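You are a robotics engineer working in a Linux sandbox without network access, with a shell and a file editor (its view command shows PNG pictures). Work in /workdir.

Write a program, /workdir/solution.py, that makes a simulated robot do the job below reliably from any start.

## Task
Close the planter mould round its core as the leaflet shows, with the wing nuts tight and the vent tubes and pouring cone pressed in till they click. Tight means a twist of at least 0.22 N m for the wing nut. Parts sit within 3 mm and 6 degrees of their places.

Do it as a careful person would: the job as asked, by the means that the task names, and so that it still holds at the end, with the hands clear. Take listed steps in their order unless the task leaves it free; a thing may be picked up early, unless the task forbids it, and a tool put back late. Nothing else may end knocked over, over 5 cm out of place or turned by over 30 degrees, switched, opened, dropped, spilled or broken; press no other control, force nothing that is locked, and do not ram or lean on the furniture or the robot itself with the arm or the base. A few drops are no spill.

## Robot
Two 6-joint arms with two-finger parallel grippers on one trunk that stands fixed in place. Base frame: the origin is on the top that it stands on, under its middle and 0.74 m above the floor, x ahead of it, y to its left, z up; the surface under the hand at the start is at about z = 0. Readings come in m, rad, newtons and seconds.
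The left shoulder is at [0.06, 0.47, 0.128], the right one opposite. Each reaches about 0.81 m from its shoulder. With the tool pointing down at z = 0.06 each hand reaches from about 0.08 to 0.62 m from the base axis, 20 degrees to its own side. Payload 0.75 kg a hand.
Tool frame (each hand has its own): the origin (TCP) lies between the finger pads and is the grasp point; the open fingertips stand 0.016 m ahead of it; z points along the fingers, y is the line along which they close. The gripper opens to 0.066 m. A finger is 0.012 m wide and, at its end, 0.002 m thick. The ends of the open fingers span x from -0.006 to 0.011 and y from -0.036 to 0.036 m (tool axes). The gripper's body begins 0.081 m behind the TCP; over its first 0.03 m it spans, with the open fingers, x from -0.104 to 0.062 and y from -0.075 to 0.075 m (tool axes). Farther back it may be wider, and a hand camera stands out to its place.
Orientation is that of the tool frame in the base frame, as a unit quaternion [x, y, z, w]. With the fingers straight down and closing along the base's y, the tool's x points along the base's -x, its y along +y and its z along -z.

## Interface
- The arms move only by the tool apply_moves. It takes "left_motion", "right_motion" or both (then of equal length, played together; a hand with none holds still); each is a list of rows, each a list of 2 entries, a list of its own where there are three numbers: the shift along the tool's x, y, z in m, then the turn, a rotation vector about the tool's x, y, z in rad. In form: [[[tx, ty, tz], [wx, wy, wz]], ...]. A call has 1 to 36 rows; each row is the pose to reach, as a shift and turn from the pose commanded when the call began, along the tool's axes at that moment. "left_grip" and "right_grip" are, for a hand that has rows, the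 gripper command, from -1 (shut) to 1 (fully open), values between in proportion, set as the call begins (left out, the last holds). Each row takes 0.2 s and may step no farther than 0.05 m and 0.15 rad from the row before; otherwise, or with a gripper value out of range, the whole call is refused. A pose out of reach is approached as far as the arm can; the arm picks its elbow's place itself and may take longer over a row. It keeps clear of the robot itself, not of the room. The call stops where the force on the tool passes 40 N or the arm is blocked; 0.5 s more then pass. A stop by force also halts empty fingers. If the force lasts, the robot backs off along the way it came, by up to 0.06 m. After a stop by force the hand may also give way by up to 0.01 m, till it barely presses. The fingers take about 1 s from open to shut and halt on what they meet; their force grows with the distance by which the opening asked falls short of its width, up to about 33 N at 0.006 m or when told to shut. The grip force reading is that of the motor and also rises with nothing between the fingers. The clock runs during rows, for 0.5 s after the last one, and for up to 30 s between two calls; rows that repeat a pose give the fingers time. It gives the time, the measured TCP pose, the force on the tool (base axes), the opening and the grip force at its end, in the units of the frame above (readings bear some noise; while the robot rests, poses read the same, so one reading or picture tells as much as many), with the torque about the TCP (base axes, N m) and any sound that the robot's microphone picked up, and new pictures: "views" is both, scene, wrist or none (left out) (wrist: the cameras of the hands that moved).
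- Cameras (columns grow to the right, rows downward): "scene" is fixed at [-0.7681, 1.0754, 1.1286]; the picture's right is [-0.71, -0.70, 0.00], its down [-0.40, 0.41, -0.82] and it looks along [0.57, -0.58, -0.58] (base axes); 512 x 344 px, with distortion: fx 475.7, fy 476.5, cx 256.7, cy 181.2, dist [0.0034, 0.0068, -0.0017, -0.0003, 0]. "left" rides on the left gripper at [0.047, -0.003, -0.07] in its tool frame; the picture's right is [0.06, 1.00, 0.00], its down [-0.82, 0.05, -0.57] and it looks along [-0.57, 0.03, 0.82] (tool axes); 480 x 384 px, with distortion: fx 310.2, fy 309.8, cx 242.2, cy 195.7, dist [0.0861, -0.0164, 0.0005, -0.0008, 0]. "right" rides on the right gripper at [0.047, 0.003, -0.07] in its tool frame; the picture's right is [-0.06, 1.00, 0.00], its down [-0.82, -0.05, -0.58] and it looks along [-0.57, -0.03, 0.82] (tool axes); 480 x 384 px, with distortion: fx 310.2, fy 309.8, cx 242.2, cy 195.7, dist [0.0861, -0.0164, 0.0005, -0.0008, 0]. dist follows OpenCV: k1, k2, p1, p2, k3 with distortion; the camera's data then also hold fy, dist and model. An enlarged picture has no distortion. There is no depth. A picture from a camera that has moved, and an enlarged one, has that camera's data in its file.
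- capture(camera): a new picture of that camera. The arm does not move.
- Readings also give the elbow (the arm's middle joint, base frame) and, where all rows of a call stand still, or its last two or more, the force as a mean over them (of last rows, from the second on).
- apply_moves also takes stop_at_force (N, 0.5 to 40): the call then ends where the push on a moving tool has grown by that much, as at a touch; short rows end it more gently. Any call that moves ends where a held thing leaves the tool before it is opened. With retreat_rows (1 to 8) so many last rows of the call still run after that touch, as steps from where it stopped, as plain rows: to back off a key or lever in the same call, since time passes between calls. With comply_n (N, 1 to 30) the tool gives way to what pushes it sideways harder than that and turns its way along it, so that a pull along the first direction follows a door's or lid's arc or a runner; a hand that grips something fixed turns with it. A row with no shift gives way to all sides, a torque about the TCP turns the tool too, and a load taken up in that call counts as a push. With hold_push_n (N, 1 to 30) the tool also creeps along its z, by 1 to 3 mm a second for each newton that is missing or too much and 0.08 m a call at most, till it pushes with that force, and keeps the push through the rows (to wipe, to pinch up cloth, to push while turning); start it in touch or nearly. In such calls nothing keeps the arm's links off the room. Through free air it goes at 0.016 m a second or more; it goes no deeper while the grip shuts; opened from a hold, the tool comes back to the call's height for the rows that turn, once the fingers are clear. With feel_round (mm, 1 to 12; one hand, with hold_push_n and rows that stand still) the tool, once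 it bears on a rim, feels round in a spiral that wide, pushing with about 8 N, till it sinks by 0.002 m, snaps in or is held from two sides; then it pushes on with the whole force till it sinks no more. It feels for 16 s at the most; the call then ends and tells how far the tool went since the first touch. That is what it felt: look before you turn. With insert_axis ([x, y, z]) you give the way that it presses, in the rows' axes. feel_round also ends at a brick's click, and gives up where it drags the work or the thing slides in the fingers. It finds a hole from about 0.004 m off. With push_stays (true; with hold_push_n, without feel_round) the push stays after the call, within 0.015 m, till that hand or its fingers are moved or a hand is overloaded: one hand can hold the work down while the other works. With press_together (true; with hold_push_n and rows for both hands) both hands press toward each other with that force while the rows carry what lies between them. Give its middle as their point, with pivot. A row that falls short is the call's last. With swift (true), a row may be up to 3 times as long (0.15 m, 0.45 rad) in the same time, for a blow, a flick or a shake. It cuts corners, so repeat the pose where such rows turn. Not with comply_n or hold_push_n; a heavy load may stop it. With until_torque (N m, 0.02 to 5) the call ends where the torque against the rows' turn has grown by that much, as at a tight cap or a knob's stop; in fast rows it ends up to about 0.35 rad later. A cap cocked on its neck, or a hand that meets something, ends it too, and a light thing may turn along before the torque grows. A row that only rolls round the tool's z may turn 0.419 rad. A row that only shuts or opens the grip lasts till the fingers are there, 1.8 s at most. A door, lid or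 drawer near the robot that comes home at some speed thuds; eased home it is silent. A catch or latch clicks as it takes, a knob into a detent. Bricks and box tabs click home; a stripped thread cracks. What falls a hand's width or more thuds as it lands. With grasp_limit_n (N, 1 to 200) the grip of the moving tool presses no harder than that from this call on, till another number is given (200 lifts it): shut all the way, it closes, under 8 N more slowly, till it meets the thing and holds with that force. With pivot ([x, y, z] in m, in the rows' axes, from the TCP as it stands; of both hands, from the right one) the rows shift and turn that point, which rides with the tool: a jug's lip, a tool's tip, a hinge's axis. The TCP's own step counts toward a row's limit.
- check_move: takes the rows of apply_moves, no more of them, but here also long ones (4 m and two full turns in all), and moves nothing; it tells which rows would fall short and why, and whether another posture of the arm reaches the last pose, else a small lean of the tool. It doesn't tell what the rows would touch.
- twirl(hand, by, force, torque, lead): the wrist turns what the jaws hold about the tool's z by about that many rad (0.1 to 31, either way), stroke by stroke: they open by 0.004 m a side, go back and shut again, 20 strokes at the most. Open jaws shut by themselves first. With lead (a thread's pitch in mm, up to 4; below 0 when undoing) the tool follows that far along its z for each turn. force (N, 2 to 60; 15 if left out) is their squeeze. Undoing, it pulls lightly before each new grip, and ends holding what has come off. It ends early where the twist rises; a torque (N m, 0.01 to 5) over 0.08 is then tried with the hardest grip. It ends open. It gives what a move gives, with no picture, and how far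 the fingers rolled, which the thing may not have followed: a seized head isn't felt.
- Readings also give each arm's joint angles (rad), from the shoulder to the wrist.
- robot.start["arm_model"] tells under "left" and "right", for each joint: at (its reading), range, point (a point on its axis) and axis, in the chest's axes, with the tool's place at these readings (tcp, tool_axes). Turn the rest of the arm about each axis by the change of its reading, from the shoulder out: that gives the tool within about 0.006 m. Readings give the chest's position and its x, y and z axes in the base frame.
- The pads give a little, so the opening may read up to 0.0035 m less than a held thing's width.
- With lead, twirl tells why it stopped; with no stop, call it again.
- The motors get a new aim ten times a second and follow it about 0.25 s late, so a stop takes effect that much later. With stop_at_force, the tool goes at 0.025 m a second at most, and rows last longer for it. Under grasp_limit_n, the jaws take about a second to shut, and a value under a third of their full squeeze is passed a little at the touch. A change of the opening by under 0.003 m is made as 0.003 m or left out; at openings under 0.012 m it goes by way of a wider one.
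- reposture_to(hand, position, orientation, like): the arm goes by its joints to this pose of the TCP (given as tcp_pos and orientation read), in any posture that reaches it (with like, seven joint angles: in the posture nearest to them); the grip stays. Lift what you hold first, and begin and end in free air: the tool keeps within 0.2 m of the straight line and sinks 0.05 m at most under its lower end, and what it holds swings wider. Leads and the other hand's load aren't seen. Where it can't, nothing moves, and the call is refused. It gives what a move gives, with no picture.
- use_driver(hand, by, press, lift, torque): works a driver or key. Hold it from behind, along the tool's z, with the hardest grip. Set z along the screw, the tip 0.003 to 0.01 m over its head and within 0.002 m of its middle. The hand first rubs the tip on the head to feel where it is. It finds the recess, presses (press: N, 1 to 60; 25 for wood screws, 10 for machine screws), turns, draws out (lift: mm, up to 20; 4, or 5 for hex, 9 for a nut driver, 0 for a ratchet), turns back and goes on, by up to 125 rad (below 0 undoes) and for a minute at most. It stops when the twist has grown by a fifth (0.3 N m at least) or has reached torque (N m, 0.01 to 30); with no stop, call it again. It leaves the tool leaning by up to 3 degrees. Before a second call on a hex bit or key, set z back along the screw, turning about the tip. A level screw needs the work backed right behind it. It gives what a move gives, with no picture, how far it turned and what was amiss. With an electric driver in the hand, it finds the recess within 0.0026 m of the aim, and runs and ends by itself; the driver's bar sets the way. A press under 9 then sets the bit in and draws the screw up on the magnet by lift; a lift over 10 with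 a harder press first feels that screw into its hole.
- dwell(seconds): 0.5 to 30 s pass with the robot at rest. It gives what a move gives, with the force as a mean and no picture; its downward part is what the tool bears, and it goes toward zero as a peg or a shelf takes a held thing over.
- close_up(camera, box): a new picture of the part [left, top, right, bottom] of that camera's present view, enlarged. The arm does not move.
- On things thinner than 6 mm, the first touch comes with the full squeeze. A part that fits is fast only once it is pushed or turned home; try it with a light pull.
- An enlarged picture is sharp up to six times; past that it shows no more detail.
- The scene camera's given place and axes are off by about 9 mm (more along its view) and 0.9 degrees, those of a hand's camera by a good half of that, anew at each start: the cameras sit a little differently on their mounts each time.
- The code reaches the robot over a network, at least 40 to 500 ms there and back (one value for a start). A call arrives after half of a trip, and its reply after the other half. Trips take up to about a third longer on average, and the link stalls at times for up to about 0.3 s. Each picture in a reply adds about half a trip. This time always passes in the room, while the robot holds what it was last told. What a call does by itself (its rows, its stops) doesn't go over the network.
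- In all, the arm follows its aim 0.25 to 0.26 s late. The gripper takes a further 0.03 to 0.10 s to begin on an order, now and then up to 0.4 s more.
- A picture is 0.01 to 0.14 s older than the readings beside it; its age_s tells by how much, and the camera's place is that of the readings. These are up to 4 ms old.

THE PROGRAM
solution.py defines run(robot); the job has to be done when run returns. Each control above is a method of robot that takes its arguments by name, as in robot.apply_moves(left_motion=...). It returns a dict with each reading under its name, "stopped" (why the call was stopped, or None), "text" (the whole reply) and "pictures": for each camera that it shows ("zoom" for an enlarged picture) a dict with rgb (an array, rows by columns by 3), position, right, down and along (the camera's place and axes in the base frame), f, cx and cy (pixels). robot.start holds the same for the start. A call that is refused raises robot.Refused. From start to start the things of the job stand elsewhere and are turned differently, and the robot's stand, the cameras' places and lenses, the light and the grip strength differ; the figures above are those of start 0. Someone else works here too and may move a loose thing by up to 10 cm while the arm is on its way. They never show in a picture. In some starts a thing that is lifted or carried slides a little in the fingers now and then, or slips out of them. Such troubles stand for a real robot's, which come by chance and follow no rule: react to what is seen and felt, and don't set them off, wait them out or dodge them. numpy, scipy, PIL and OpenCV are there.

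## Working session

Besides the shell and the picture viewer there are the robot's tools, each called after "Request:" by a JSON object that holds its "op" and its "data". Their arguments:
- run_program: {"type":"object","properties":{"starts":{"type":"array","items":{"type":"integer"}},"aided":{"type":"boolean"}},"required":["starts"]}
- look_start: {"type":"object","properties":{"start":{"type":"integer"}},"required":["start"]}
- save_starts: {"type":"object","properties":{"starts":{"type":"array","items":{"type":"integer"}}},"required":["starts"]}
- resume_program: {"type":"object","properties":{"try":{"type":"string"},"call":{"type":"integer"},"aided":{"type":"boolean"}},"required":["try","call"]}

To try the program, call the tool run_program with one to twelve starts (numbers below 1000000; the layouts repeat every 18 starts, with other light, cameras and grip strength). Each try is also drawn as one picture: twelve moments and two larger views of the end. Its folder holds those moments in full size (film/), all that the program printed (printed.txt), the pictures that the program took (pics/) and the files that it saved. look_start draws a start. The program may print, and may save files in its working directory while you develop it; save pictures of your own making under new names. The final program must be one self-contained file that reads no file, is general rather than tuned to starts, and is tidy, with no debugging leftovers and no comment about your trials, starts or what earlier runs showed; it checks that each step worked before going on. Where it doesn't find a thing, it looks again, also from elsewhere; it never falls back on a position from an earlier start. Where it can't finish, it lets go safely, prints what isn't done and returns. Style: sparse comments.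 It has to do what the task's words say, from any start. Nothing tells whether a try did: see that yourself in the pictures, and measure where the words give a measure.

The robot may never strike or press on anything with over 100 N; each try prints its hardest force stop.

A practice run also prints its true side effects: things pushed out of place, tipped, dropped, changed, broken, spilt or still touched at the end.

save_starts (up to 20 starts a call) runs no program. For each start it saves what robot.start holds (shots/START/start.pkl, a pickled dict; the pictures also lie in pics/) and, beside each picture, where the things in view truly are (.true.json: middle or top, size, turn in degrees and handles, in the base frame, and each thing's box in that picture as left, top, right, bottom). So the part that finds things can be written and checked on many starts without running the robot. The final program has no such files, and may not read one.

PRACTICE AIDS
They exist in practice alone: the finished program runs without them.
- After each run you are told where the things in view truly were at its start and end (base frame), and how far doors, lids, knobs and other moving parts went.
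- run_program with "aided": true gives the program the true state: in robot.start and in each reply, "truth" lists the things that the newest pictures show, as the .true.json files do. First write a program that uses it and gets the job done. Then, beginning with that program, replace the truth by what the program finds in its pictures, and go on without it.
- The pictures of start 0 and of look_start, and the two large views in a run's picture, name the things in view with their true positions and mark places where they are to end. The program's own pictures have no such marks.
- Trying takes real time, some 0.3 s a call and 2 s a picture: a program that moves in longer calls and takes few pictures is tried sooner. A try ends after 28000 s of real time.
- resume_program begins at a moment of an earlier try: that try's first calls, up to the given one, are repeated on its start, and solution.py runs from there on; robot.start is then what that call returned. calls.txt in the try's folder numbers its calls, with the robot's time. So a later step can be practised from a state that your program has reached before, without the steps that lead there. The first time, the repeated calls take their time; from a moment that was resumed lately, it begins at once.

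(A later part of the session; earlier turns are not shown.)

```bash
cd /workdir; cat src/f_plan.py src/g_find.py src/h_hands.py
```

```text
# ---------------------------------------------------------------- clearance and routes

def block(x0, x1, y, z0, z1):
    return prism([(x1, -y), (x1, y), (x0, y), (x0, -y)], z0, z1, BLACK)


BODY = surface(block(-41, 34, 79, -104, -78) + block(-29, 21, 79, -80, -69) + block(-45, 35, 35, -230, -104)
               + block(-111, -45, 29, -137, -88) + block(30, 66, 24, -94, -67), 0.015)
FINGER = surface(FINGERS[0], 0.008)


def hand_points(opening, load=None):
    """The hand and what it holds, in the tool's frame."""
    one = FINGER + [0, opening / 2, 0]
    return np.concatenate([one, one * [1, -1, 1], BODY] + ([] if load is None else [load]))


def placed(T, P):
    return P @ np.swapaxes(T[..., :3, :3], -1, -2) + T[..., None, :3, 3]


class Map:
    """Heights of what stands on the table, grown by several margins."""

    CELL, CORNER, SHAPE = 0.002, np.array([-0.3, -0.9]), (600, 900)
    MARGINS = np.float32([0, 2, 4, 6, 8, 12, 18, 26]) * np.float32(MM)

    def __init__(self, meshes):
        tri = np.concatenate([apply(T, m.V)[m.F[m.N @ T[2, :3] > -0.1]] for m, T in meshes])
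        tri = tri[np.argsort(tri[:, :, 2].max(1))]
        cells = np.round(16 * (tri[:, :, 1::-1] - self.CORNER[::-1]) / self.CELL).astype(np.int32)
        height = np.full(self.SHAPE, -1, np.float32)
        for corners, z in zip(cells, tri[:, :, 2].max(1).tolist()):
            cv2.fillConvexPoly(height, corners, z, cv2.LINE_8, 4)
        layers = []
        for margin in self.MARGINS:
            r = int(round(margin / self.CELL))
            layers.append(cv2.dilate(height, (np.hypot(*np.mgrid[-r:r + 1, -r:r + 1]) < r + 0.45).astype(np.uint8)))
        self.layers = np.stack(layers, -1)

    def gaps(self, P):
        """Each point's distance from the things on the table; below 0 inside them."""
        cell = np.clip(np.round((P[..., :2] - self.CORNER) / self.CELL).astype(int), 0, np.array(self.SHAPE) - 1)
        above = P[..., 2:].astype(np.float32) - self.layers[cell[..., 0], cell[..., 1]]
        return np.minimum(above, self.MARGINS).max(-1)

    def clearance(self, arm, q, points, table=0.0):
        """For each posture in q. `table` is added to the height over the table top."""
        out = []
        for chunk in np.array_split(q, len(q) // 60 + 1):
            elbow, wrist, T = arm.chain(chunk)
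            P = placed(T, points)
            forearm = wrist[:, None] + np.linspace(0, 1, 12)[:, None] * (elbow - wrist)[:, None] - 0.04 * EZ
            gap = np.minimum(self.gaps(P).min(1), self.gaps(forearm).min(1))
            out.append(np.minimum(gap, P[..., 2].min(1) + table))
        return np.concatenate(out)


def line(arm, start, end, step=0.015):
    """Postures along a straight line between two poses of the tool, without the first."""
    move = untwist(inv(start) @ end)
    n = int(max(norm(move[:3]) / step, norm(move[3:]) / 0.1)) + 1
    return arm.ik(np.array([start @ twist(move * k / n) for k in range(1, n + 1)]))


def duration(path):
    return sum(abs((b - a) * [1.5, 1.5, 1.5, 1, 1, 1]).max() for a, b in zip(path, path[1:]))


def route(arm, goal, obstacles, points, start=None):
    """Postures that lead to a goal, rising at both ends and between them as far as needed, and their clearance."""
    def raised(q, heights):
        out = [arm.ik(shift(z=h) @ arm.fk(q)) for h in heights]
        return [(0, q)] + [(h, p) for h, p in zip(heights, out) if arm.ease(p) > min(0, arm.ease(q)) - 0.02
                           and abs(p - q).max() < 1.5]

    def upright(q, h):
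        return list(line(arm, arm.fk(q), shift(z=h) @ arm.fk(q), 0.04)) if h else []

    start = arm.q if start is None else start
    heights, options = (0.03, 0.06, 0.1, 0.15, 0.22), []
    for up, a in raised(start, heights):
        for down, b in raised(goal, heights):
            half = (a + b) / 2
            for middle in [m for _, m in raised(half, (0.07, 0.15, 0.25))] + [half - [0, 0.4, 0, 0, 0, 0]]:
                options.append((duration([start, a, middle, b, goal]), up, down, [a, middle, b]))
    best = None
    for _, up, down, via in sorted(options, key=lambda o: o[0]):
        q = np.concatenate([np.linspace(a, b, int(duration([a, b]) / 0.06) + 2) for a, b in zip(via, via[1:])])
        floor = min(0, arm.ease(via[0]), arm.ease(via[2])) - 0.1
        gap = obstacles.clearance(arm, q[::4], points).min() if arm.ease(q).min() > floor else -1
        if best is None or gap > best[0] + MM:
            gap = min(gap, obstacles.clearance(arm, q, points).min())
            if best is None or gap > best[0] + MM:
                best = gap, upright(start, up) + via[1:2] + upright(goal, down)[::-1] + [goal]
            if gap > 0.02:
                break
    return best[1], best[0]


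BACK = shift(z=-0.055)


def cheapest(options, surcharge):
    """Of (cost, ...) tuples, the one that is cheapest with its surcharge; None if none is finite."""
    best = None
    for option in sorted((o for o in options if o[0] < np.inf), key=lambda o: o[0])[:400]:
        if best and option[0] >= best[0]:
            break
        cost = option[0] + surcharge(*option[1:])
        if cost < (best[0] if best else np.inf):
            best = (cost,) + option[1:]
    return best


class Planner:
    """Chooses the arm, the grip and the end pose for bringing a part from one place to another."""

    def __init__(self, arms, kind, obstacles):
        self.arms, self.kind, self.obstacles = arms, kind, obstacles

    @staticmethod
    def strain(arm, tools):
        ease = np.min([arm.ease(arm.ik(T)) for T in tools], 0)
        return np.where(ease > 0.02, 6 * np.maximum(0, 0.3 - ease), np.inf)

    def tightness(self, arm, grip, tools):
        gap = self.obstacles.clearance(arm, arm.ik(np.array(tools)), hand_points(grip.opening), table=0.006).min()
        return max(0, 9 - gap / MM) ** 2 / 10 if gap > 0.0005 else np.inf

    def on_table(self, arm, grip, poses):
        T = poses @ grip.pose
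        cost = 2 * (1 + T[..., 2, 2]) + self.strain(arm, [T, T @ BACK, shift(z=0.06) @ T])
        return np.where((T[..., 2, 2] < -0.55) & (abs(T[..., 2, 1]) < 0.2), cost, np.inf)

    def room_on_table(self, arm, grip, pose):
        return self.tightness(arm, grip, [pose @ grip.pose, pose @ grip.pose @ BACK])

    def takes(self, pose):
        options = [(self.on_table(arm, grip, pose), arm, grip) for arm in self.arms for grip in self.kind.grips]
        options = [(c + self.room_on_table(arm, grip, pose), arm, grip) for c, arm, grip in options if c < np.inf]
        return sorted((o for o in options if o[0] < np.inf), key=lambda o: o[0])

    def end(self, arm, grip, goals, rise, near=None):
        """The cheapest of the goals for this grip, to be come at from `rise` above."""
        T = goals @ grip.pose
        costs = grip.cost + self.strain(arm, [T, shift(z=rise / 2) @ T, shift(z=rise) @ T])
        if near is not None:
            costs = costs + 0.1 * abs(arm.ik(T) - near).max(1)
        return cheapest(zip(costs, goals), lambda goal: self.tightness(arm, grip, [goal @ grip.pose]))

    def direct(self, takes, pose, goals, rise):
        ends = {}

        def surcharge(arm, grip):
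            ends[arm, grip] = self.end(arm, grip, goals, rise, arm.ik(pose @ grip.pose))
            return ends[arm, grip][0] - grip.cost if ends[arm, grip] else np.inf

        best = cheapest([(c + grip.cost, arm, grip) for c, arm, grip in takes], surcharge)
        return best and best + (ends[best[1:]][1],)

    def spots(self, rests):
        """Poses at which the part could be put down in the open."""
        grid = np.mgrid[0.1:0.56:0.03, -0.5:0.5:0.03].reshape(2, -1).T
        grid = grid[self.obstacles.gaps(np.c_[grid, np.zeros(len(grid))]) > 0.025]
        poses = np.array([flat(x, y, yaw * DEG) @ rest for x, y in grid for yaw in range(0, 360, 30) for rest in rests])
        return poses[self.obstacles.gaps(placed(poses, self.kind.points[::len(self.kind.points) // 30])).min(1) > 0.025]

    def relay(self, takes, goals, rise, rests):
        """A place on the table from which the part can be taken in a better way."""
        ends = [(self.end(arm, grip, goals, rise), arm, grip) for arm in self.arms for grip in self.kind.grips]
        ends = sorted(((end[0], arm, grip) for end, arm, grip in ends if end), key=lambda o: o[0])
        spots, legs = self.spots(rests), (takes[:14], ends[:14])
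        if not (takes and ends and len(spots)):
            return None
        first, second = (np.array([c + self.on_table(arm, grip, spots) for c, arm, grip in leg]) for leg in legs)
        first += 0.5 * norm(spots[:, :2, 3] - goals[0, :2, 3], axis=1)
        options = [(first[i, k] + second[j, k], legs[0][i][1:], legs[1][j][1:], spots[k])
                   for k, (i, j) in enumerate(zip(first.argmin(0), second.argmin(0)))]
        best = cheapest(options, lambda a, b, spot: self.room_on_table(*a, spot) + self.room_on_table(*b, spot))
        return best and (best[0], *best[1], best[3])
# ---------------------------------------------------------------- finding things

def clues(view):
    """For each colour class, how much each pixel of the picture at about 480 columns speaks for it."""
    scale = 480 / view.size[0]
    rgb = cv2.resize(view.rgb, None, fx=scale, fy=scale, interpolation=cv2.INTER_AREA)
    out = likeness(cv2.GaussianBlur(rgb, (0, 0), 0.6))
    out[WHITE] *= ramp(rgb.min(2), 0.45, 0.62)
    return out


def silhouette(shot, placed, shape):
    mask = np.zeros(shape, np.uint8)
    C = inv(shot.camera())
    stage = Stage(shot.fingers + [(m, C @ T) for m, T in placed] + [(FINGERS[0], shift(z=-1))])
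    uv = (shot.view.c + shot.view.f * stage.xy) * shape[1] / shot.view.size[0]
    for corners in np.round(np.clip(uv, -9000, 9000)).astype(np.int32):
        cv2.fillConvexPoly(mask, corners, 1)
    return cv2.dilate(mask, np.ones((5, 5), np.uint8))


class Search:
    """Looks for things in several pictures at once: every place on the table is tried against the colours seen
    along the rays through it, and the best places are checked by fitting the thing's edges."""

    CELL = 0.003

    def __init__(self, shots, lo=(-0.08, -0.66), hi=(0.8, 0.66)):
        self.shots, self.clues = shots, [clues(shot.view) for shot in shots]
        self.ground = np.mgrid[lo[0]:hi[0]:self.CELL, lo[1]:hi[1]:self.CELL].transpose(1, 2, 0)

    def layer(self, maps, z):
        P = np.dstack([self.ground, np.full(self.ground.shape[:2], z)])
        total = 0
        for shot, picture in zip(self.shots, maps):
            uv = (shot.pixels(P) + 0.5) * picture.shape[1] / shot.view.size[0] - 0.5
            total = total + cv2.remap(picture, np.clip(uv, -9, 9000).astype(np.float32), None, cv2.INTER_LINEAR)
        return total[..., 0] / np.maximum(total[..., 1], 1)

    def votes(self, kind, rest, maps):
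        """Yaws and, for each, how well the thing would explain the colours at every place."""
        P, upright = apply(rest, surface(kind.mesh, self.CELL, kind.clue)), rest[2, 2] > 0.99
        top = P[:, 2].max()
        levels = np.linspace(top, P[:, 2].min(), min(5, int(np.ptp(P[:, 2]) / 0.012) + 1), endpoint=False)
        slices = [(self.layer(maps, z), P[abs(P[:, 2] - z) < 0.0065 + 0.01 * (len(levels) < 3)]) for z in levels]
        yaws = np.arange(0, 360 / (kind.order or 360) if upright else 360, 15) * DEG
        half = int(norm(P[:, :2], axis=1).max() / self.CELL) + 6
        scores = np.zeros((len(yaws),) + self.ground.shape[:2], np.float32)
        for score, yaw in zip(scores, yaws):
            for layer, points in slices:
                inside = np.zeros((2 * half + 1,) * 2, np.float32)
                i, j = np.round(apply(turn(z=yaw), points)[:, :2] / self.CELL).astype(int).T + half
                inside[i, j] = 1
                halo = cv2.dilate(inside, np.ones((9, 9))) - cv2.dilate(inside, np.ones((5, 5)))
                score += cv2.filter2D(layer, -1, inside / inside.sum() - 0.7 * halo / halo.sum()) / len(slices)
        return yaws, scores

    def seeing(self, point):
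        """The shots that show a point, the nearest to their middle first."""
        off = [abs((shot.pixels(point) / shot.view.size - [0.5, 0.4]) * 2).max() for shot in self.shots]
        return [self.shots[k] for k in np.argsort(off) if off[k] < 1.05]

    def fit(self, kind, guess, known, views, error, count):
        centre = apply(guess, kind.centre)
        near = [(m, T) for m, T in known if norm(apply(T, m.V.mean(0)) - centre) < 0.2]
        return Fit(kind.mesh, guess, self.seeing(centre)[:views], frame(centre), (8, 8, 1, 0.3, 0.3, 15), error,
                   near, count)

    def find(self, kind, count, known, rests, tries=3):
        """Fits for up to `count` things besides the known ones."""
        maps = []
        for shot, clue in zip(self.shots, self.clues):
            free = np.float32(1 - silhouette(shot, known, clue.shape[1:]))
            maps.append(np.dstack([clue[kind.clue].max(0) * free, free]))
        ballots = [self.votes(kind, rest, maps) for rest in rests]
        found, size = [], np.sort(kind.size)[1]
        for _ in range(count + tries):
            best = np.max([scores.max(0) for _, scores in ballots], 0)
            vote, peak = best.max(), self.ground.reshape(-1, 2)[best.argmax()]
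            if vote < 0.15 or sum(f.quality > 0.6 for f in found) >= count:
                break
            near = norm(self.ground - peak, axis=2) < 0.006 + 0.2 * max(kind.size)
            guesses = [(s[near].max(), flat(*self.ground[near][s[near].argmax()], yaw) @ rest)
                       for rest, (yaws, scores) in zip(rests, ballots) for yaw, s in zip(yaws, scores)]
            guesses = [g for v, g in sorted(guesses, key=lambda o: -o[0])[:24] if v > 0.8 * vote - 0.05]
            around = known + [(kind.mesh, f.pose) for f in found if f.quality > 0.5]
            error = 0.002 + 0.03 * max(kind.size)
            if self.seeing(apply(guesses[0], kind.centre)):
                fit = max((self.fit(kind, g, around, 2, error, 60) for g in guesses), key=lambda f: f.quality)
                fit = self.fit(kind, fit.pose, around, 3, 0.5 * error, 150)
                fit.vote = vote
                found.append(fit)
            for _, scores in ballots:
                scores[:, norm(self.ground - peak, axis=2) < 0.01 + 0.5 * size] = 0
        return sorted(found, key=lambda f: -f.quality)
# ---------------------------------------------------------------- looking, picking and carrying

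class Trouble(Exception):
    pass


class Thing:
    def __init__(self, kind, pose):
        self.kind, self.pose, self.seat = kind, pose, None

    def centre(self):
        return apply(self.pose, self.kind.centre)

    def points(self):
        return apply(self.pose, self.kind.points)


CAMERA_DOWN = turn(z=-QUARTER_TURN) @ turn(x=np.pi)
STAND = [(prism(box(45, 45), 0, 900, BLACK), shift(-0.045))] + [
    (prism(box(95, 95), 0, 90, BLACK), shift(0.03, y)) for y in (0.47, -0.47)]


class Hands:
    """Both arms and what is known of the things on the table."""

    def __init__(self, robot):
        self.robot = robot
        self.arms = [Arm(robot, "left"), Arm(robot, "right")]
        self.things, self.fixtures = [], list(STAND)
        self.active = None

    def meshes(self, without=()):
        held = [arm.held for arm in self.arms]
        return [(t.kind.mesh, t.pose) for t in self.things if t not in without and t not in held]

    def map(self, without=()):
        return Map(self.meshes(without) + self.fixtures)

    def outline(self, arm, opening=None):
        load = arm.held and apply(arm.hold, arm.held.kind.points)
        return hand_points(max(arm.gap, opening or 0), load)

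    def park(self, arm):
        q = np.array([np.sign(arm.shoulder[1]) * 0.25, -0.5, 1.9, 0, 1.5, 0])
        if abs(arm.q - q).max() > 0.2:
            self.go(arm, q)

    def go(self, arm, q, opening=None):
        arm.sync()
        path, gap = route(arm, q, self.map(), self.outline(arm, opening))
        self.note("go", arm.side, q, gap, len(path))
        if gap < 0:
            raise Trouble("no clear way for the %s arm" % arm.side)
        if not arm.follow(path, opening=opening) or abs(arm.q - q).max() > 0.12:
            raise Trouble("the %s arm was stopped on its way" % arm.side)

    def travel(self, arm, T, opening=None):
        for other in self.arms:
            if other is not arm:
                self.park(other)
        self.go(arm, arm.ik(T), opening)

    def straight(self, arm, T, step=0.02, **args):
        return arm.follow(line(arm, arm.tool, T), step=step, **args)

    def shoot(self, arm, points=None, margin=0.006):
        """A picture, enlarged to the given points."""
        pic = self.robot.start["pictures"][arm.side]
        size = np.array(pic["rgb"].shape[1::-1])
        middle, half = size / 2, size / 2
        if points is not None:
            P = apply(inv(arm.tool @ arm.mount), points)
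            z = np.maximum(P[:, 2:], 0.03)
            uv = P[:, :2] / z * pic["f"] * 1.02 + [pic["cx"], pic["cy"]]
            grow = margin * pic["f"] / z
            lo, hi = np.clip((uv - grow).min(0), 0, size), np.clip((uv + grow).max(0), 0, size)
            half = size / 2 * np.clip(((hi - lo) / size).max(), 0.2, 1)
            middle = np.clip((lo + hi) / 2, half, size - half)
        window = [int(round(v)) for v in np.r_[middle - half, middle + half]]
        return Shot(arm, self.robot.close_up(camera=arm.side, box=window)["pictures"]["zoom"])

    def gaze(self, arm, point, distance, yaw, pitch=0.0, roll=0.0):
        """Tool pose from which the camera looks at a point; yaw counts from the line from the shoulder."""
        bearing = heading(point - arm.shoulder) + yaw
        camera = frame(point) @ turn(z=bearing) @ turn(y=-pitch) @ turn(x=roll) @ shift(z=distance)
        return camera @ turn(z=np.pi) @ CAMERA_DOWN @ inv(arm.mount)

    def usable(self, arm, poses, obstacles, margin=0.02):
        """The postures for those of the poses that are within reach and clear."""
        q = arm.ik(np.array(poses))
        q = q[arm.ease(q) > 0.03]
        return q[obstacles.clearance(arm, q, self.outline(arm)) > margin] if len(q) else q

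    def varied_views(self, arm, point, count):
        poses = [self.gaze(arm, point, 0.28, yaw * DEG, pitch * DEG, roll * DEG)
                 for yaw in range(-165, 180, 30) for pitch in (0, 20, 40) for roll in (-20, 0, 20)]
        q = self.usable(arm, poses, self.map())
        chosen = [q[norm(q - arm.q, axis=1).argmin()]]
        while len(chosen) < count:
            chosen.append(q[norm((q[:, None] - chosen) * [2, 2, 2, 1, 1.5, 0.5], axis=2).min(1).argmax()])
        order = chosen[:1]
        for _ in chosen[1:]:
            order.append(min((c for c in chosen if not any(c is o for o in order)),
                             key=lambda c: duration([order[-1], c])))
        return [arm.fk(q) for q in order]

    def around(self, thing, arm=None):
        """What may hide a thing."""
        near = [t for t in self.things if norm(t.centre() - thing.centre()) > 0.25]
        out = self.meshes(near + [thing])
        if arm is not None and arm.held not in (None, thing):
            out.append((arm.held.kind.mesh, arm.tool @ arm.hold))
        return out

    def refit(self, thing, shots, error):
        turning = 1.5 * error / max(thing.kind.size) / DEG
        fit = Fit(thing.kind.mesh, thing.pose, shots, frame(thing.centre()),
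                  (error / MM, error / MM, 0.8, 0.3, 0.3, turning), error, self.around(thing, shots[0].arm))
        self.note("refit", thing, fit, shots)
        return fit

    def pick(self, thing, arm, grip, lift=0.03):
        self.travel(arm, thing.pose @ grip.pose @ BACK, grip.opening)
        fit = self.refit(thing, [self.shoot(arm, thing.points(), 0.015)], 5 * MM)
        thing.pose = fit.pose
        T = thing.pose @ grip.pose
        arm.follow(np.r_[line(arm, arm.tool, T @ shift(z=-0.035)), line(arm, T @ shift(z=-0.035), T)], step=0.015)
        self.note("at", U(inv(T) @ arm.tool))
        arm.settle(T, grip.point, 1.5 * MM, 2 * MM, 1.5 * DEG, 3)
        self.note("at", U(inv(T) @ arm.tool))
        arm.hold = inv(grip.pose @ twist(untwist(inv(T) @ arm.tool) * [1, 0, 1, 0, 1, 0]))
        arm.send([arm.command] * 2, opening=0)
        self.note("gap", arm.gap, arm.squeeze)
        arm.held = thing
        self.straight(arm, shift(z=lift) @ arm.tool)

    def set_down(self, arm, grip, pose):
        thing = arm.held
        self.travel(arm, shift(z=0.015) @ pose @ inv(arm.hold))
        shot = self.shoot(arm, apply(arm.tool @ arm.hold, thing.kind.points), 0.02)
        arm.hold = inv(shot.tool()) @ self.in_hand(arm, shot, 3 * MM).pose
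        T = pose @ inv(arm.hold)
        self.straight(arm, shift(z=0.004) @ T, 0.008)
        self.straight(arm, shift(z=-0.003) @ T, 0.004, touching=True)
        self.note("down", np.round(arm.error(T) * 1e3, 1))
        arm.send([arm.command] * 2, opening=grip.opening)
        arm.held, thing.pose = None, pose
        self.straight(arm, arm.tool @ BACK)

    def in_hand(self, arm, shot, error):
        thing, tool = arm.held, shot.tool()
        fit = Fit(thing.kind.mesh, tool @ arm.hold, [shot], tool, (1.5, 0.7, 1.5, 1.5, 2.5, 1.5), error,
                  self.around(thing))
        self.note("held", U(inv(tool) @ fit.pose @ inv(arm.hold)), round(fit.quality, 2), fit.seen)
        return fit

    def note(self, *what):
        pass
```

```bash
cd /workdir; cat dev/ex.py dev/lab.py dev/eng.py dev/t_scene.py dev/last.sh; cat solution.py
```

```text
from lab import *
def assembly(job):
    m=PLATE.mesh
    for t in job.things:
        if t.seat is not None: m=m+t.kind.mesh.moved(inv(job.things[0].pose)@t.pose)
    return m
def sight(job,arm,seat,pts=None,margin=.03,up=0):
    plate=job.things[0]; thing=arm.held; thing.pose=arm.tool@arm.hold
    P=np.r_[thing.points(),apply(plate.pose@seat,thing.kind.points)] if pts is None else apply(thing.pose,pts)
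    s=job.shoot(arm,P,margin); O=frame(thing.kind.centre*[1,1,0])
    f=job.in_hand(arm,s,3*MM if pts is None else 1*MM); arm.hold=inv(s.tool())@f.pose; thing.pose=f.pose
    g=Fit(assembly(job),plate.pose,[s],frame(plate.centre()),(1.5,1.5,1,.3,.3,.3),2*MM,[(thing.kind.mesh,f.pose)],300)
    say('  plate',U(inv(plate.pose)@g.pose),round(g.quality,2),round(g.seen),'part vs seat',U(inv(g.pose@seat@O)@f.pose@O))
    snap(job,'sight',[s],f,g)
    return g.pose
def measure(job,arm,thing):
    plate=job.things[0]; s=job.shoot(arm,thing.points(),.03); seat=thing.seat; thing.seat=None
    g=Fit(assembly(job),plate.pose,[s],frame(plate.centre()),(1.5,1.5,1,.3,.3,.3),2*MM,[(thing.kind.mesh,thing.pose)],300)
    f=Fit(thing.kind.mesh,g.pose@seat,[s],frame(thing.centre()),(2,2,2,1,1,2),2*MM,[(assembly(job),g.pose)])
    thing.seat=seat; thing.pose=plate.pose@inv(g.pose)@f.pose
    O=frame(thing.kind.centre); say('  placed',U(inv(g.pose@seat@O)@f.pose@O),round(f.quality,2),round(g.quality,2)); snap(job,'placed',[s],f,g)
def fetch(job,things,goals,rise,rests=None):
    goals=np.array(goals)
    for attempt in range(2):
        t0=time.time(); plans=[]
        for thing in things:
            pl=Planner(job.arms,thing.kind,job.map([thing])); takes=pl.takes(thing.pose); d=pl.direct(takes,thing.pose,goals,rise)
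            plans.append((d[0] if d else 99,thing,pl,takes,d))
        say('  direct',[round(p[0],1) for p in plans],'%.1fs'%(time.time()-t0))
        c,thing,pl,takes,d=min(plans,key=lambda p:p[0])
        if c<4 or attempt: break
        r=pl.relay(takes,goals,rise,rests or [frame(-thing.kind.centre*[1,1,0])]); say('  relay',r and (r[0],r[1].side,U(r[3])),'%.1fs'%(time.time()-t0))
        if not r or r[0]+3>c: break
        job.pick(thing,r[1],r[2]); job.set_down(r[1],r[2],r[3])
    _,arm,grip,goal=d
    say(thing.kind.name,arm.side,'grip',np.round(grip.pose[:3,3]*1e3),np.round(grip.pose[:3,2],2),grip.cost,'goal',U(inv(job.things[0].pose)@goal))
    job.pick(thing,arm,grip)
    return thing,arm,grip,goal
def push(arm,n,feel=None,rows=2,**k):
    z0=arm.tool
    if feel: k['feel_round']=feel
    r=arm.call('apply_moves',**{arm.side+'_motion':[[[0,0,0],[0,0,0]]]*rows},hold_push_n=n,insert_axis=(arm.tool[:3,:3].T@-EZ).tolist(),**k)
    say('  push',n,feel,np.round((arm.tool[:3,3]-z0[:3,3])*1e3,1),arm.force,'t=%.1f'%r['time_s']); arm.forget()
def put(job,things,seats,rise,entry,point,out=0,pts=None,feel=False):
    plate=job.things[0]
    thing,arm,grip,goal=fetch(job,things,[plate.pose@s for s in seats],rise)
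    seat=inv(plate.pose)@goal
    top=seat@shift(x=out,z=entry)
    job.travel(arm,shift(z=.012)@plate.pose@top@inv(arm.hold))
    M=sight(job,arm,top)
    for k in range(3):
        T=M@top@inv(arm.hold); P=apply(arm.hold,point)
        job.straight(arm,shift(z=.004)@T,step=.01)
        ok=arm.settle(shift(z=.004)@T,P,.7*MM,2*MM,.6*DEG,4); say('  settle',ok,np.round(arm.error(T,P)*1e3,1))
        M=sight(job,arm,top,pts); T=M@top@inv(arm.hold)
        if feel: push(arm,10,3); e=arm.error(shift(z=-.01)@T,P)
        else: arm.follow(line(arm,T,shift(z=-.010)@T),step=.004,touching=True); e=arm.error(shift(z=-.01)@T,P); say('  in',np.round(e*1e3,1),arm.force)
        if e[2]>-.005: break
        M=sight(job,arm,top,pts)
    else: raise Trouble('jam')
    T=M@seat@inv(arm.hold)
    if entry>.03 and arm.error(T)[2]<-.03:
        job.straight(arm,T@arm.hold@shift(x=out/2,z=.02)@inv(arm.hold),touching=True); say('  low',np.round(arm.error(T,P)*1e3,1),arm.force)
    arm.follow(line(arm,shift(z=min(.012,-arm.error(T)[2]))@T,shift(z=-.003)@T),step=.006,touching=True); say('  down',np.round(arm.error(T,P)*1e3,1),arm.force)
    sight(job,arm,seat)
    arm.send([arm.command]*2,opening=grip.opening); arm.held=None; thing.pose=plate.pose@seat; thing.seat=seat
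    job.straight(arm,shift(z=.05)@arm.tool)
    measure(job,arm,thing); thing.pose=plate.pose@seat
    say(truths(job,thing.kind.name))
    return seat
def loose(job,kind): return sorted([t for t in job.things if t.kind is kind and t.seat is None],key=lambda t:norm(t.centre()-job.things[0].centre()))

def renew(job):
    for a in job.arms: a.sag=np.zeros(6); a.forget()
def mm(v): return np.round(np.array(v)*1e3,1)
def line_up(job,arm,top,point,level=.7*MM,pts=None,tries=3,tilt=.6*DEG):
    for k in range(tries):
        M=sight(job,arm,top,pts); T=M@top@inv(arm.hold); P=apply(arm.hold,point); e=arm.error(T,P)
        if k and norm(e[:2])<1.3*level and abs(e[2])<.003: break
        if norm(e[:3])>.004: job.straight(arm,T,step=.01); say('  near',mm(arm.error(T,P)))
        n=job.robot.n; ok=arm.settle(T,P,level,2*MM,tilt,5); say('  settle',ok,job.robot.n-n,mm(arm.error(T,P)))
    return M
def down(job,arm,M,a,b,point,step=.005,**k):
    A,B=M@a@inv(arm.hold),M@b@inv(arm.hold)
    arm.follow(line(arm,A,B),step=step,touching=True,**k); e=arm.error(B,apply(arm.hold,point)); say('  down',mm(e),arm.force); return e
def let_go(job,arm,thing,grip,seat,up=.05):
    arm.send([arm.command]*2,opening=grip.opening); arm.held=None; thing.pose=job.things[0].pose@seat; thing.seat=seat
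    job.straight(arm,shift(z=up)@arm.tool if arm.tool[2,2]<-.9 else arm.tool@shift(z=-up))
    measure(job,arm,thing); thing.pose=job.things[0].pose@seat
    say(truths(job,thing.kind.name))
def quarter(job,seats,between):
    plate=job.things[0]; P=(.065,0,0)
    thing,arm,grip,goal=fetch(job,loose(job,QUARTER),[plate.pose@s for s in seats],.12)
    seat=inv(plate.pose)@goal
    job.travel(arm,plate.pose@seat@shift(x=.002,z=.104)@inv(arm.hold))
    for k in range(3):
        M=line_up(job,arm,seat@shift(x=.002,z=.095),P,1*MM,tries=2)
        if down(job,arm,M,seat@shift(x=.002,z=.095),seat@shift(x=.002,z=.075),P)[2]>-.006: break
    down(job,arm,M,seat@shift(x=.002,z=.075),seat@shift(x=.001,z=.02),P,.015)
    for k in range(3):
        M=line_up(job,arm,seat@shift(x=.0005,z=.017),P,1*MM,tries=2)
        if down(job,arm,M,seat@shift(z=.017),seat@shift(z=-.003),P)[2]>-.005: break
    let_go(job,arm,thing,grip,seat)

def slide(job,arm,thing,grip,seat,entry,point,level,deep=.012,hover=True):
    plate=job.things[0]; up=lambda z:seat@shift(z=z)
    if hover: job.travel(arm,plate.pose@up(entry+.014)@inv(arm.hold))
    for k in range(3):
        M=line_up(job,arm,up(entry+.004),point,level,tries=2)
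        if down(job,arm,M,up(entry+.004),up(entry-deep),point)[2]>-.005: break
    down(job,arm,M,up(entry-deep),up(-.003),point,.012)
    let_go(job,arm,thing,grip,seat)
def nut_look(job,arm,thing,guess,err=2*MM):
    plate=job.things[0]; s=job.shoot(arm,apply(plate.pose@guess,NUT.points),.035); seat=thing.seat; thing.seat=None
    g=Fit(assembly(job),plate.pose,[s],frame(plate.centre()),(1.5,1.5,1,.3,.3,.3),2*MM,[(NUT.mesh,plate.pose@guess)],300)
    f=Fit(NUT.mesh,g.pose@guess,[s],g.pose@guess,(1,1,3,4,4,10),err,[(assembly(job),g.pose)])
    thing.seat=seat; rel=inv(g.pose)@f.pose
    say('  nut',U(rel),round(f.quality,2),round(g.quality,2),truths(job,'nut')[:1]); snap(job,'nut',[s],f,g)
    return g.pose,rel
def roll(arm,by,step,wait=0,opening=None,**k):
    n=int(abs(by)/step)+1; side=arm.side
    rows=[[[0,0,0],[0,0,0]]]*wait+[[[0,0,0],[0,0,by*(i+1)/n]] for i in range(n)]
    if opening is not None: k[side+'_grip']=2*opening/OPEN-1
    r=arm.call('apply_moves',**{side+'_motion':rows},**k)
    if r['stopped']: arm.forget()
    else: arm.command=arm.command+[0,0,0,0,0,by]
    return r
def look_at(job,arm,thing,guess,spread=(1,1,3,6,6,1),err=2*MM):
    plate=job.things[0]; K=thing.kind; s=job.shoot(arm,apply(plate.pose@guess,K.points),.035); seat=thing.seat; thing.seat=None
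    g=Fit(assembly(job),plate.pose,[s],frame(plate.centre()),(1.5,1.5,1,.3,.3,.3),2*MM,[(K.mesh,plate.pose@guess)],300)
    f=Fit(K.mesh,g.pose@guess,[s],g.pose@guess,spread,err,[(assembly(job),g.pose)])
    thing.seat=seat; rel=inv(g.pose)@f.pose
    say('  look',U(inv(guess)@rel),round(f.quality,2),round(g.quality,2),[t for t in truths(job,K.name) if t[0][2]>.1]); snap(job,'look',[s],f,g)
    return g.pose,rel
"""dev harness: checkpoints, logging, truth seeds"""
from eng import *
import copyreg, time, traceback, os
KINDS={k.name:k for k in list(globals().values()) if isinstance(k,Kind)}
def _kind(n): return KINDS[n]
copyreg.pickle(Kind,lambda k:(_kind,(k.name,)))
def say(*a):
    with open('o.txt','a') as f: print(*a,file=f)
def U(T): return np.round(untwist(T)*np.repeat([1e3,1/DEG],3),2)
import eng; eng.U=U
class Rob:
    def __init__(s,robot,n=0,start=None):
        s.r=robot; s.n=n; s.Refused=robot.Refused; s.start=start or robot.start; s.log=[]; s.truth={}; s.time=0; s.wall=0
    def __getattr__(s,name):
        if name.startswith('__'): raise AttributeError(name)
        def f(**k):
            t=time.time(); out=getattr(s.r,name)(**k); s.n+=1; s.wall+=time.time()-t
            s.time=out.get('time_s',s.time)
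            if 'truth' in out: s.truth=out['truth']
            s.log.append((s.n,name,k,{a:b for a,b in out.items() if a not in('pictures','truth')}))
            known=('time_s','left_','right_','chest ')
            extra=[l for l in out['text'].split('\n') if l and not l.startswith(known) and 'of its own' not in l and 'joints allow' not in l and not l.startswith('truth')]
            if extra or out['stopped']: say('   [%d %s]'%(s.n,name),out['stopped'] or '',' | '.join(extra)[:400])
            return out
        return f
    def __reduce__(s): return (dict,(dict(n=s.n,start=s.start),))
def checkpoint(job,name):
    os.makedirs('/workdir/ck',exist_ok=True)
    pickle.dump(job,open('/workdir/ck/%s.pkl'%name,'wb'))
    say('== checkpoint',name,os.path.basename(os.getcwd()),'call',job.robot.n,'t=%.0f'%job.robot.time)
def restore(robot,name):
    job=pickle.load(open('/workdir/ck/%s.pkl'%name,'rb'))
    job.robot=Rob(robot,**job.robot)
    for a in job.arms: a.robot=job.robot
    return job
def snap(job,tag,shots,*fits):
    n=len(glob.glob('d_*.png'))
    ims=[draw(s.view,[e for f in fits for e in f.edges if e.view is s.view]) for s in shots]
    cv2.imwrite('d_%03d_%s.png'%(n,tag.replace(' ','')),np.hstack(ims))
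def note(self,what,*a):
    if what=='refit':
        thing,fit,shots=a
        say('  refit',thing.kind.name,'q=%.2f'%fit.quality,'n=%d'%fit.seen,U(inv(frame(thing.centre()))@fit.pose@inv(thing.pose)@frame(thing.centre())))
        snap(self,thing.kind.name,shots,fit)
    elif what=='go':
        if a[2]<0.012: say('  go',a[0],np.round(a[1],2),'gap %.0f'%(a[2]*1e3),a[3])
    else: say(' ',what,*a)
Hands.note=note
def truth_pose(t):
    x,y,z=t['centre']; yaw=t['yaw']*DEG; n=t['name']
    if n=='mould plate': return PLATE,flat(x,y,yaw)
    if n=='mould core': return CORE,flat(x,y,0)
    if n=='mould quarter': return QUARTER,flat(x,y,yaw)@shift(-.061)
    if n=='flange clip': return CLIP,flat(x,y,yaw,.005)
    if n=='mould lid': return LID,flat(x,y,yaw)
    if n=='wing nut': return NUT,flat(x,y,yaw,.009)@turn(x=np.pi/2)@shift(z=-.0115)
    if n=='vent tube': return TUBE,flat(x,y,yaw+np.pi/2,.0065)@turn(x=np.pi/2)@shift(z=-.0245)
    if n=='pouring cone': return CONE,flat(x,y,0)
def watchdog(cpu=900,wall=3000):
    import threading
    t0=time.time(); c0=time.process_time()
    def watch():
        while True:
            threading.Event().wait(5)
            if time.process_time()-c0>cpu or time.time()-t0>wall: say('WATCHDOG'); os._exit(1)
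    threading.Thread(target=watch,daemon=True).start()
def guarded(f):
    def run(robot):
        box=[]; t=time.time(); watchdog()
        try: f(robot,box)
        except Exception: say(traceback.format_exc())
        if box:
            r=box[0].robot; pickle.dump(r.log,open('log.pkl','wb'))
            say('calls',r.n,'sim %.0f'%r.time,'wall %.0f'%(time.time()-t),'in calls %.0f'%r.wall,'cpu %.0f'%time.process_time())
    return run

def truths(job,name):
    return [(t['centre'],t['yaw'],t['tilt']) for t in job.robot.truth if name in t['name']]
import glob, pickle, os, sys
for _f in sorted(glob.glob('/workdir/src/[a-y]_*.py')):
    exec(compile(open(_f).read(), _f, 'exec'), globals())
np.set_printoptions(precision=4, suppress=True, linewidth=200)

def load(run):
    return pickle.load(open(glob.glob('/workdir/runs/%03d_*/log.pkl'%run)[0],'rb'))
def campose(pic):
    R=np.c_[pic['right'],pic['down'],pic['along']]
    u,_,vt=np.linalg.svd(R)
    return frame(pic['position'],u@vt)
def zooms(log):
    """list of dict(tag, cam, pic, state)"""
    out=[]; st={}; tag=None
    for n,k,o in log:
        if n=='note': tag=k['tag']; continue
        st={**st,**{a:b for a,b in o.items() if a!='pictures'}}
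        if n=='close_up': out.append(dict(tag=tag,cam=k['camera'],pic=o['pictures']['zoom'],state=st,box=k['box']))
    return out
def gain_of(rgb):
    a=rgb.reshape(-1,3).astype(float); m=a.max(1); s=(m-a.min(1))/(m+1)
    g=a[(s<0.25)&(m>50)]
    g=np.median(g,0)
    return 0.4/g
def draw(view, edges, scale=1, bright=1.5):
    im=(np.clip(view.rgb*bright,0,1)**0.85*255).astype(np.uint8)[:,:,::-1].copy()
    im=cv2.resize(im,None,fx=scale,fy=scale,interpolation=cv2.INTER_CUBIC)
    for e in edges:
        sure=getattr(e,'sure',np.ones(len(e.uv)))
        for p,s in zip(getattr(e,'now',e.uv),sure):
            q=np.round(((p+0.5)*scale-0.5)*16).astype(int)
            cv2.circle(im,(int(q[0]),int(q[1])),12 if scale<2 else 16,(0,255,0) if s>0.5 else (255,0,255),-1,cv2.LINE_AA,4)
    return im
def montage(ims,cols,path,labels=None):
    H=max(i.shape[0] for i in ims); W=max(i.shape[1] for i in ims)
    ims=[np.pad(i,((0,H-i.shape[0]),(0,W-i.shape[1]),(0,0))) for i in ims]
    for k,i in enumerate(ims): cv2.putText(i,str(labels[k] if labels else k),(3,14),0,.5,(0,255,255),1)
    while len(ims)%cols: ims.append(np.zeros_like(ims[0]))
    cv2.imwrite(path,np.vstack([np.hstack(ims[i:i+cols]) for i in range(0,len(ims),cols)]))

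def shapefit(build, par, free, views, Ts, sched=(12,8,5,3,2,1.5,1.2), prior=None, count=500, verbose=True, others=None, fix=None):
    """bundle: per-view pose + shared shape parameters"""
    par=dict(par); Ts=[T.copy() for T in Ts]; p0=dict(par); T0=[T.copy() for T in Ts]
    nf=len(free); N=nf+6*len(views)
    for sigma in sched:
        m=build(**par)
        dV=[]
        for k in free:
            q=dict(par); q[k]+=0.01; dV.append((build(**q).V-m.V)/0.01)
        es=[Edges(v,m,T,Stage([(m,T)]+(others(i) if others else [])),max(4,2.5*sigma),count) for i,(v,T) in enumerate(zip(views,Ts))]
        dp=np.zeros(nf)
        for it in range(4):
            H=np.zeros((N,N)); g=np.zeros(N)
            for i,(e,T) in enumerate(zip(es,Ts)):
                if not len(e.P): continue
                a,b=m.E[e.edge,0],m.E[e.edge,1]
                D=np.array([d[a]+e.t[:,None]*(d[b]-d[a]) for d in dV]).reshape(nf,len(a),3)
                Pm=e.P+np.tensordot(dp,D,1)
                P=apply(T,Pm); d,sure=e.match(P,sigma); e.sure=sure; e.now=e.view.project(P); e.res=d
                n=np.c_[e.normal,-(e.normal*P[:,:2]).sum(1)/P[:,2]]*(e.view.f/P[:,2:]); n=n@T[:3,:3]
                J=np.c_[(D*n).sum(2).T,n,np.cross(Pm,n)]
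                w=sure*e.weight/(1+sigma**2)
                idx=np.r_[np.arange(nf),nf+6*i+np.arange(6)]
                H[np.ix_(idx,idx)]+=J.T@(J*w[:,None]); g[idx]+=J.T@(d*w)
            for i in range(len(views)):
                s=np.array(prior if prior is not None else [.01]*3+[.05]*3); idx=nf+6*i+np.arange(6)
                H[idx,idx]+=1/s**2; g[idx]-=untwist(inv(T0[i])@Ts[i])/s**2
            for j,k in enumerate(free):
                H[j,j]+=1/1.0**2; g[j]-=(par[k]+dp[j]-p0[k])/1.0**2
            x=np.linalg.solve(H,g)
            dp+=x[:nf]
            for i in range(len(views)): Ts[i]=Ts[i]@twist(x[nf+6*i:nf+6*i+6])
        for j,k in enumerate(free): par[k]+=dp[j]
    C=np.sqrt(np.diag(inv(H)))
    if verbose:
        print({k:'%.2f+-%.2f'%(par[k],C[j]) for j,k in enumerate(free)})
        print('quality',np.round([e.quality() for e in es],2),'rms',np.round([np.sqrt((e.res**2@e.sure)/e.sure.sum()) for e in es],2))
    return par,Ts,es
from lab import *
import json
ims=[]
for s in list(range(18))+[22,31,40,48,103,207]:
    st=pickle.load(open('/workdir/shots/%d/start.pkl'%s,'rb')); t0=time.time()
    shot=Shot(None,st['pictures']['scene']); S=Search([shot])
    tr=json.load(open('/workdir/shots/%d/pics/000_scene.true.json'%s)); tr=[t for t in (tr if isinstance(tr,list) else tr['things']) if t['name']=='mould plate'][0]
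    f=S.find(PLATE,1,[],PLATE.rests,1); g=S.find(LEAFLET,1,[],LEAFLET.rests,0)
    print(s,[(round(x.vote,2),round(x.quality,2)) for x in f+g],np.round((f[0].pose[:2,3]-tr['centre'][:2])*1e3),round(wrap(heading(f[0].pose[:,0])/DEG-tr['yaw'],90)),U(g[0].pose)[[0,1,5]] if g else None,'%.1fs'%(time.time()-t0))
    ims.append(draw(shot.view,f[0].edges+(g[0].edges if g else [])))
montage(ims[:12],4,'/workdir/tmp/m.png')
#!/bin/bash
# last.sh [cols] [width]
d=$(ls -d /workdir/runs/*|tail -1); cat $d/o.txt
ls $d/d_*.png >/dev/null 2>&1 && python3 /workdir/dev/mont.py /workdir/tmp/m.png ${1:-4} ${2:-400} 1 $d/d_*.png
import sys; sys.path.insert(0,'/workdir/dev')
from ex import *
@guarded
def run(robot,box):
    job=restore(robot,'t1_14'); box.append(job)
    plate=job.things[0]; arm=job.arms[1]; thing=arm.held; P=(0,0,0); seat=job.seat; up=lambda z:seat@shift(z=z)
    push(arm,5,3); sight(job,arm,seat); say(truths(job,'tube')[:1])
    arm.send([arm.command]*2,opening=.028); arm.held=None; thing.pose=plate.pose@seat
    job.straight(arm,arm.tool@shift(z=-.035))
    M,rel=look_at(job,arm,thing,seat)
    g=min(pinches((0,0,40),ROUND,{0:0},12.7,6,4),key=lambda x:abs(arm.ik(thing.pose@x.pose)[5]))
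    job.travel(arm,thing.pose@g.pose@shift(z=-.035),g.opening)
    M,rel=look_at(job,arm,thing,seat)
    T=M@seat@g.pose; T[:3,3]+=apply(M@rel,[0,0,.04])-apply(M@seat,[0,0,.04])
    job.straight(arm,T,.01); arm.settle(T,g.point,.7*MM,1.5*MM,.6*DEG,4)
    arm.send([arm.command]*2,opening=0); say(arm.gap); job.thing=thing
    checkpoint(job,'t2_14')
    for f in (8,14,20,26,30):
        push(arm,f,rows=5); look_at(job,arm,thing,seat)
    arm.send([arm.command]*2,opening=.028); job.straight(arm,arm.tool@shift(z=-.035)); look_at(job,arm,thing,seat); thing.seat=seat
    seats=[turn(z=a*DEG)@shift(z=.138-.0154) for a in range(0,360,20)]
    thing,arm,grip,goal=fetch(job,loose(job,CONE),[plate.pose@s for s in seats],.04)
    seat=inv(plate.pose)@goal
    job.travel(arm,plate.pose@up(.035)@inv(arm.hold))
    M=line_up(job,arm,up(.019),P,.7*MM,tries=2)
    job.seat=seat; job.grip=grip
    checkpoint(job,'k1_14')
    for f in (8,14,20,26,30):
        push(arm,f,3 if f==8 else None,rows=5); sight(job,arm,seat); say(truths(job,'cone'))
```

```bash
cd /workdir; cat dev/test_cal.py; ls runs; ls shots shots/0; cat shots/0/pics/*scene.true.json | head -c 3000
```

```text
from eng import *
import time
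class R: pass
log=load(5); r=R(); r.start=log[0][2]
arms={h:Arm(r,h) for h in ('left','right')}
zs=zooms(log)
cal=Calibration([arms['left'],arms['right']])
z7=zooms(pickle.load(open('/workdir/runs/007_start14/log.pkl','rb')))
t=time.time()
for h,a in arms.items():
    zz=[z for z in z7 if z['cam']==h]; a.gain=gain_of(zz[0]['pic']['rgb']); shots=[]
    for z in zz[:6]:
        a.gap=z['state'][h+'_finger_gap']
        if z['pic']['f']<400: shots.append(Shot(a,z['pic']))
    print([s.gap for s in shots])
    cal.add_fingers(a,shots); print(h,untwist(inv(a.nominal)@a.mount)*np.repeat([1e3,1/DEG],3),cal.misfit)
print(time.time()-t)
cal.plate=flat(.31,.008,-np.pi/2); ims=[]
for z in zs:
    h=z['cam']; a=arms[h]; a.gap=z['state'][h+'_finger_gap']
    if z['tag'] and 'lid' in str(z['tag']): continue
    s=Shot(a,z['pic']); t=time.time()
    n=sum(p[0].arm is a for p in cal.plates)
    f=Fit(PLATE.mesh,cal.plate,[s],s.tool(),(10,10,10,3,3,3),(12 if n<1 else 6 if n<3 else 3)*MM); t1=time.time()-t
    d=untwist(inv(cal.plate)@f.pose)*np.repeat([1e3,1/DEG],3)
    if f.quality>.4: cal.add_plate(s,f)
    print(h,z['tag'],'q %.2f'%f.quality,np.round(d,2),'%.2f %.2f'%(t1,time.time()-t-t1))
    ims.append(draw(s.view,f.edges))
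print(np.round(cal.misfit,1)); print(cal.plate)
for a in arms.values(): print(a.offset/DEG,untwist(inv(a.nominal)@a.mount)*np.repeat([1e3,1/DEG],3))
montage(ims[:12],4,'/workdir/tmp/m.png')
002_start1
003_start1
004_start14
005_start14
006_start14
007_start1
007_start14
007_start2
007_start3
007_start4
007_start5
008_start14
009_start14
010_start14
011_start14
013_start14
014_start14
015_start2
015_start3
016_start3
017_start14
018_start14
019_start14
019_start2
019_start3
020_start14
021_start14
022_start14
023_start14
024_start14
025_start1
025_start12
025_start14
025_start7
026_start14
027_start14
028_start14
029_start14
030_start14
031_start14
032_start14
033_start14
034_start14
shots:
0
1
10
103
11
12
13
14
15
16
17
2
207
22
3
31
4
40
48
5
6
7
8
9

shots/0:
pics
start.pkl
{"time_s": 0.0, "things": [{"name": "mould plate", "centre": [0.176, 0.083, 0.063], "size": [0.21, 0.21, 0.126], "yaw": 97.0, "tilt": 0, "foot_top_z": [0.0, 0.126], "box": [219, 176, 298, 245]}, {"name": "mould core", "centre": [0.387, 0.102, 0.035], "size": [0.058, 0.056, 0.069], "yaw": -165.0, "tilt": 0, "foot_top_z": [0.0, 0.069], "box": [210, 179, 225, 200]}, {"name": "mould quarter", "centre": [0.243, 0.255, 0.045], "size": [0.043, 0.119, 0.09], "yaw": -94.0, "tilt": 0, "foot_top_z": [0.0, 0.09], "box": [199, 205, 223, 240]}, {"name": "flange clip", "centre": [0.27, 0.445, 0.047], "size": [0.017, 0.021, 0.084], "yaw": 102.0, "tilt": 0, "foot_top_z": [0.005, 0.089], "box": [157, 232, 168, 253]}, {"name": "mould quarter", "centre": [0.389, 0.212, 0.045], "size": [0.043, 0.119, 0.09], "yaw": -67.0, "tilt": 0, "foot_top_z": [0.0, 0.09], "box": [179, 186, 209, 211]}, {"name": "flange clip", "centre": [0.321, 0.456, 0.047], "size": [0.017, 0.021, 0.084], "yaw": 102.0, "tilt": 0, "foot_top_z": [0.005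, 0.089], "box": [146, 226, 156, 247]}, {"name": "mould quarter", "centre": [0.065, 0.297, 0.045], "size": [0.043, 0.119, 0.09], "yaw": 167.0, "tilt": 0, "foot_top_z": [0.0, 0.09], "box": [222, 235, 253, 270]}, {"name": "flange clip", "centre": [0.372, 0.467, 0.047], "size": [0.017, 0.021, 0.084], "yaw": 102.0, "tilt": 0, "foot_top_z": [0.005, 0.089], "box": [134, 221, 145, 241]}, {"name": "mould quarter", "centre": [0.402, 0.336, 0.045], "size": [0.043, 0.119, 0.09], "yaw": -165.0, "tilt": 0, "foot_top_z": [0.0, 0.09], "box": [152, 194, 177, 230]}, {"name": "flange clip", "centre": [0.423, 0.478, 0.047], "size": [0.017, 0.021, 0.084], "yaw": 102.0, "tilt": 0, "foot_top_z": [0.005, 0.089], "box": [123, 215, 133, 235]}, {"name": "mould lid", "centre": [0.17, -0.159, 0.015], "size": [0.156, 0.156, 0.03], "yaw": -101.0, "tilt": 0, "foot_top_z": [0.0, 0.03], "box": [275, 175, 330, 209]}, {"name": "wing nut", "centre": [0.457, -0.282, 0.009], "size": [0.04, 0.018, 0.023], "yaw": -13.0, "tilt": 90, "foot_top_z": [0.0, 0.018], "box": [268, 149, 275, 154]}, {"name": "vent tube", "centre": [0.209, -0.327, 0.007], "size": [0.013, 0.013, 0.049], "yaw": 79.0, "tilt": 90, "foot_top_z": [0.0, 0.013], "box": [316, 167, 327, 173]}, {"name": "wing nut", "centre": [0.284, -0.429, 0.009], "size": [0.04, 0.018, 0.023], "yaw": -66.0, "tilt": 90, "foot_top_z": [0.0, 0.018], "box": [319, 151, 325, 157]}, {"name": "wing nut", "centre": [0.459, -0.168, 0.009], "size": [0.04, 0.018, 0.023], "yaw": -155.0, "tilt": 90, "foot_top_z": [0.0, 0.018], "box": [248, 158, 257, 164]}, {"name": "wing nut", "centre": [0.095, -0.312, 0.009], "size": [0.04, 0.018, 0.023], "yaw": 49.0, "tilt": 90, "foot_top_z": [0.0, 0.018], "box": [336, 180, 346, 185]}]}
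```

View /workdir/start0/pics/000_scene.png

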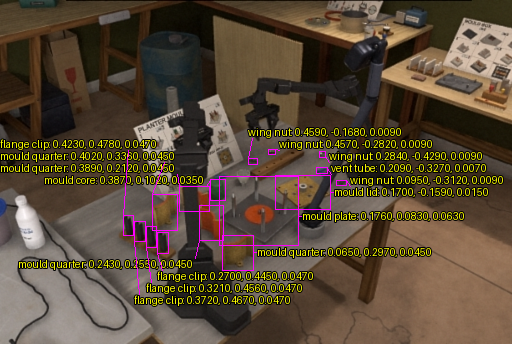

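```bash
cd /workdir; cat runs/026_start14/solution.py 2>/dev/null | head -80; ls runs/026_start14 | head -30; ls runs/025_start1; cat runs/025_start1/o.txt | head -60
```

```text
import sys; sys.path.insert(0,'/workdir/dev')
from ex import *
@guarded
def run(robot,box):
    job=restore(robot,'q2_14'); box.append(job); renew(job)
    for t in job.things:
        if t.seat is not None: t.pose=job.things[0].pose@t.seat
    S=lambda *A:[turn(z=a*DEG)@shift(z=.018) for a in A]
    quarter(job,S(45),1); quarter(job,S(225),1)
    checkpoint(job,'q4_14')
    plate=job.things[0]
    seats=[turn(z=a*DEG)@shift(x=.0823,z=.018) for a in (0,90,180,270)]
    thing,arm,grip,goal=fetch(job,loose(job,CLIP),[plate.pose@s for s in seats],.11)
    seat=inv(plate.pose)@goal; P=(0,0,0)
    job.travel(arm,plate.pose@seat@shift(z=.104)@inv(arm.hold))
    M=line_up(job,arm,seat@shift(z=.093),P,.5*MM)
    checkpoint(job,'c1_14')
    down(job,arm,M,seat@shift(z=.093),seat@shift(z=.08),P)
    sight(job,arm,seat@shift(z=.085))
    push(arm,10,3)
    sight(job,arm,seat)
    push(arm,20)
    sight(job,arm,seat); say(truths(job,'clip'))
calls.txt
d_000_quarter.png
d_001_quarter.png
d_002_sight.png
d_003_sight.png
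d_004_sight.png
d_005_sight.png
d_006_placed.png
d_007_quarter.png
d_008_sight.png
d_009_sight.png
d_010_sight.png
d_011_sight.png
d_012_placed.png
d_013_clip.png
d_014_sight.png
d_015_sight.png
d_016_sight.png
d_017_sight.png
d_018_sight.png
d_019_sight.png
film
film.png
log.pkl
o.txt
pics
printed.txt
solution.py
o.txt
pics
printed.txt
solution.py
start.pkl
sync 1.0 [  0.  -2. -25.  -1.   7.   0.]
sync 2.2 [  1.  -0. -30.   0.  10.   1.]
```

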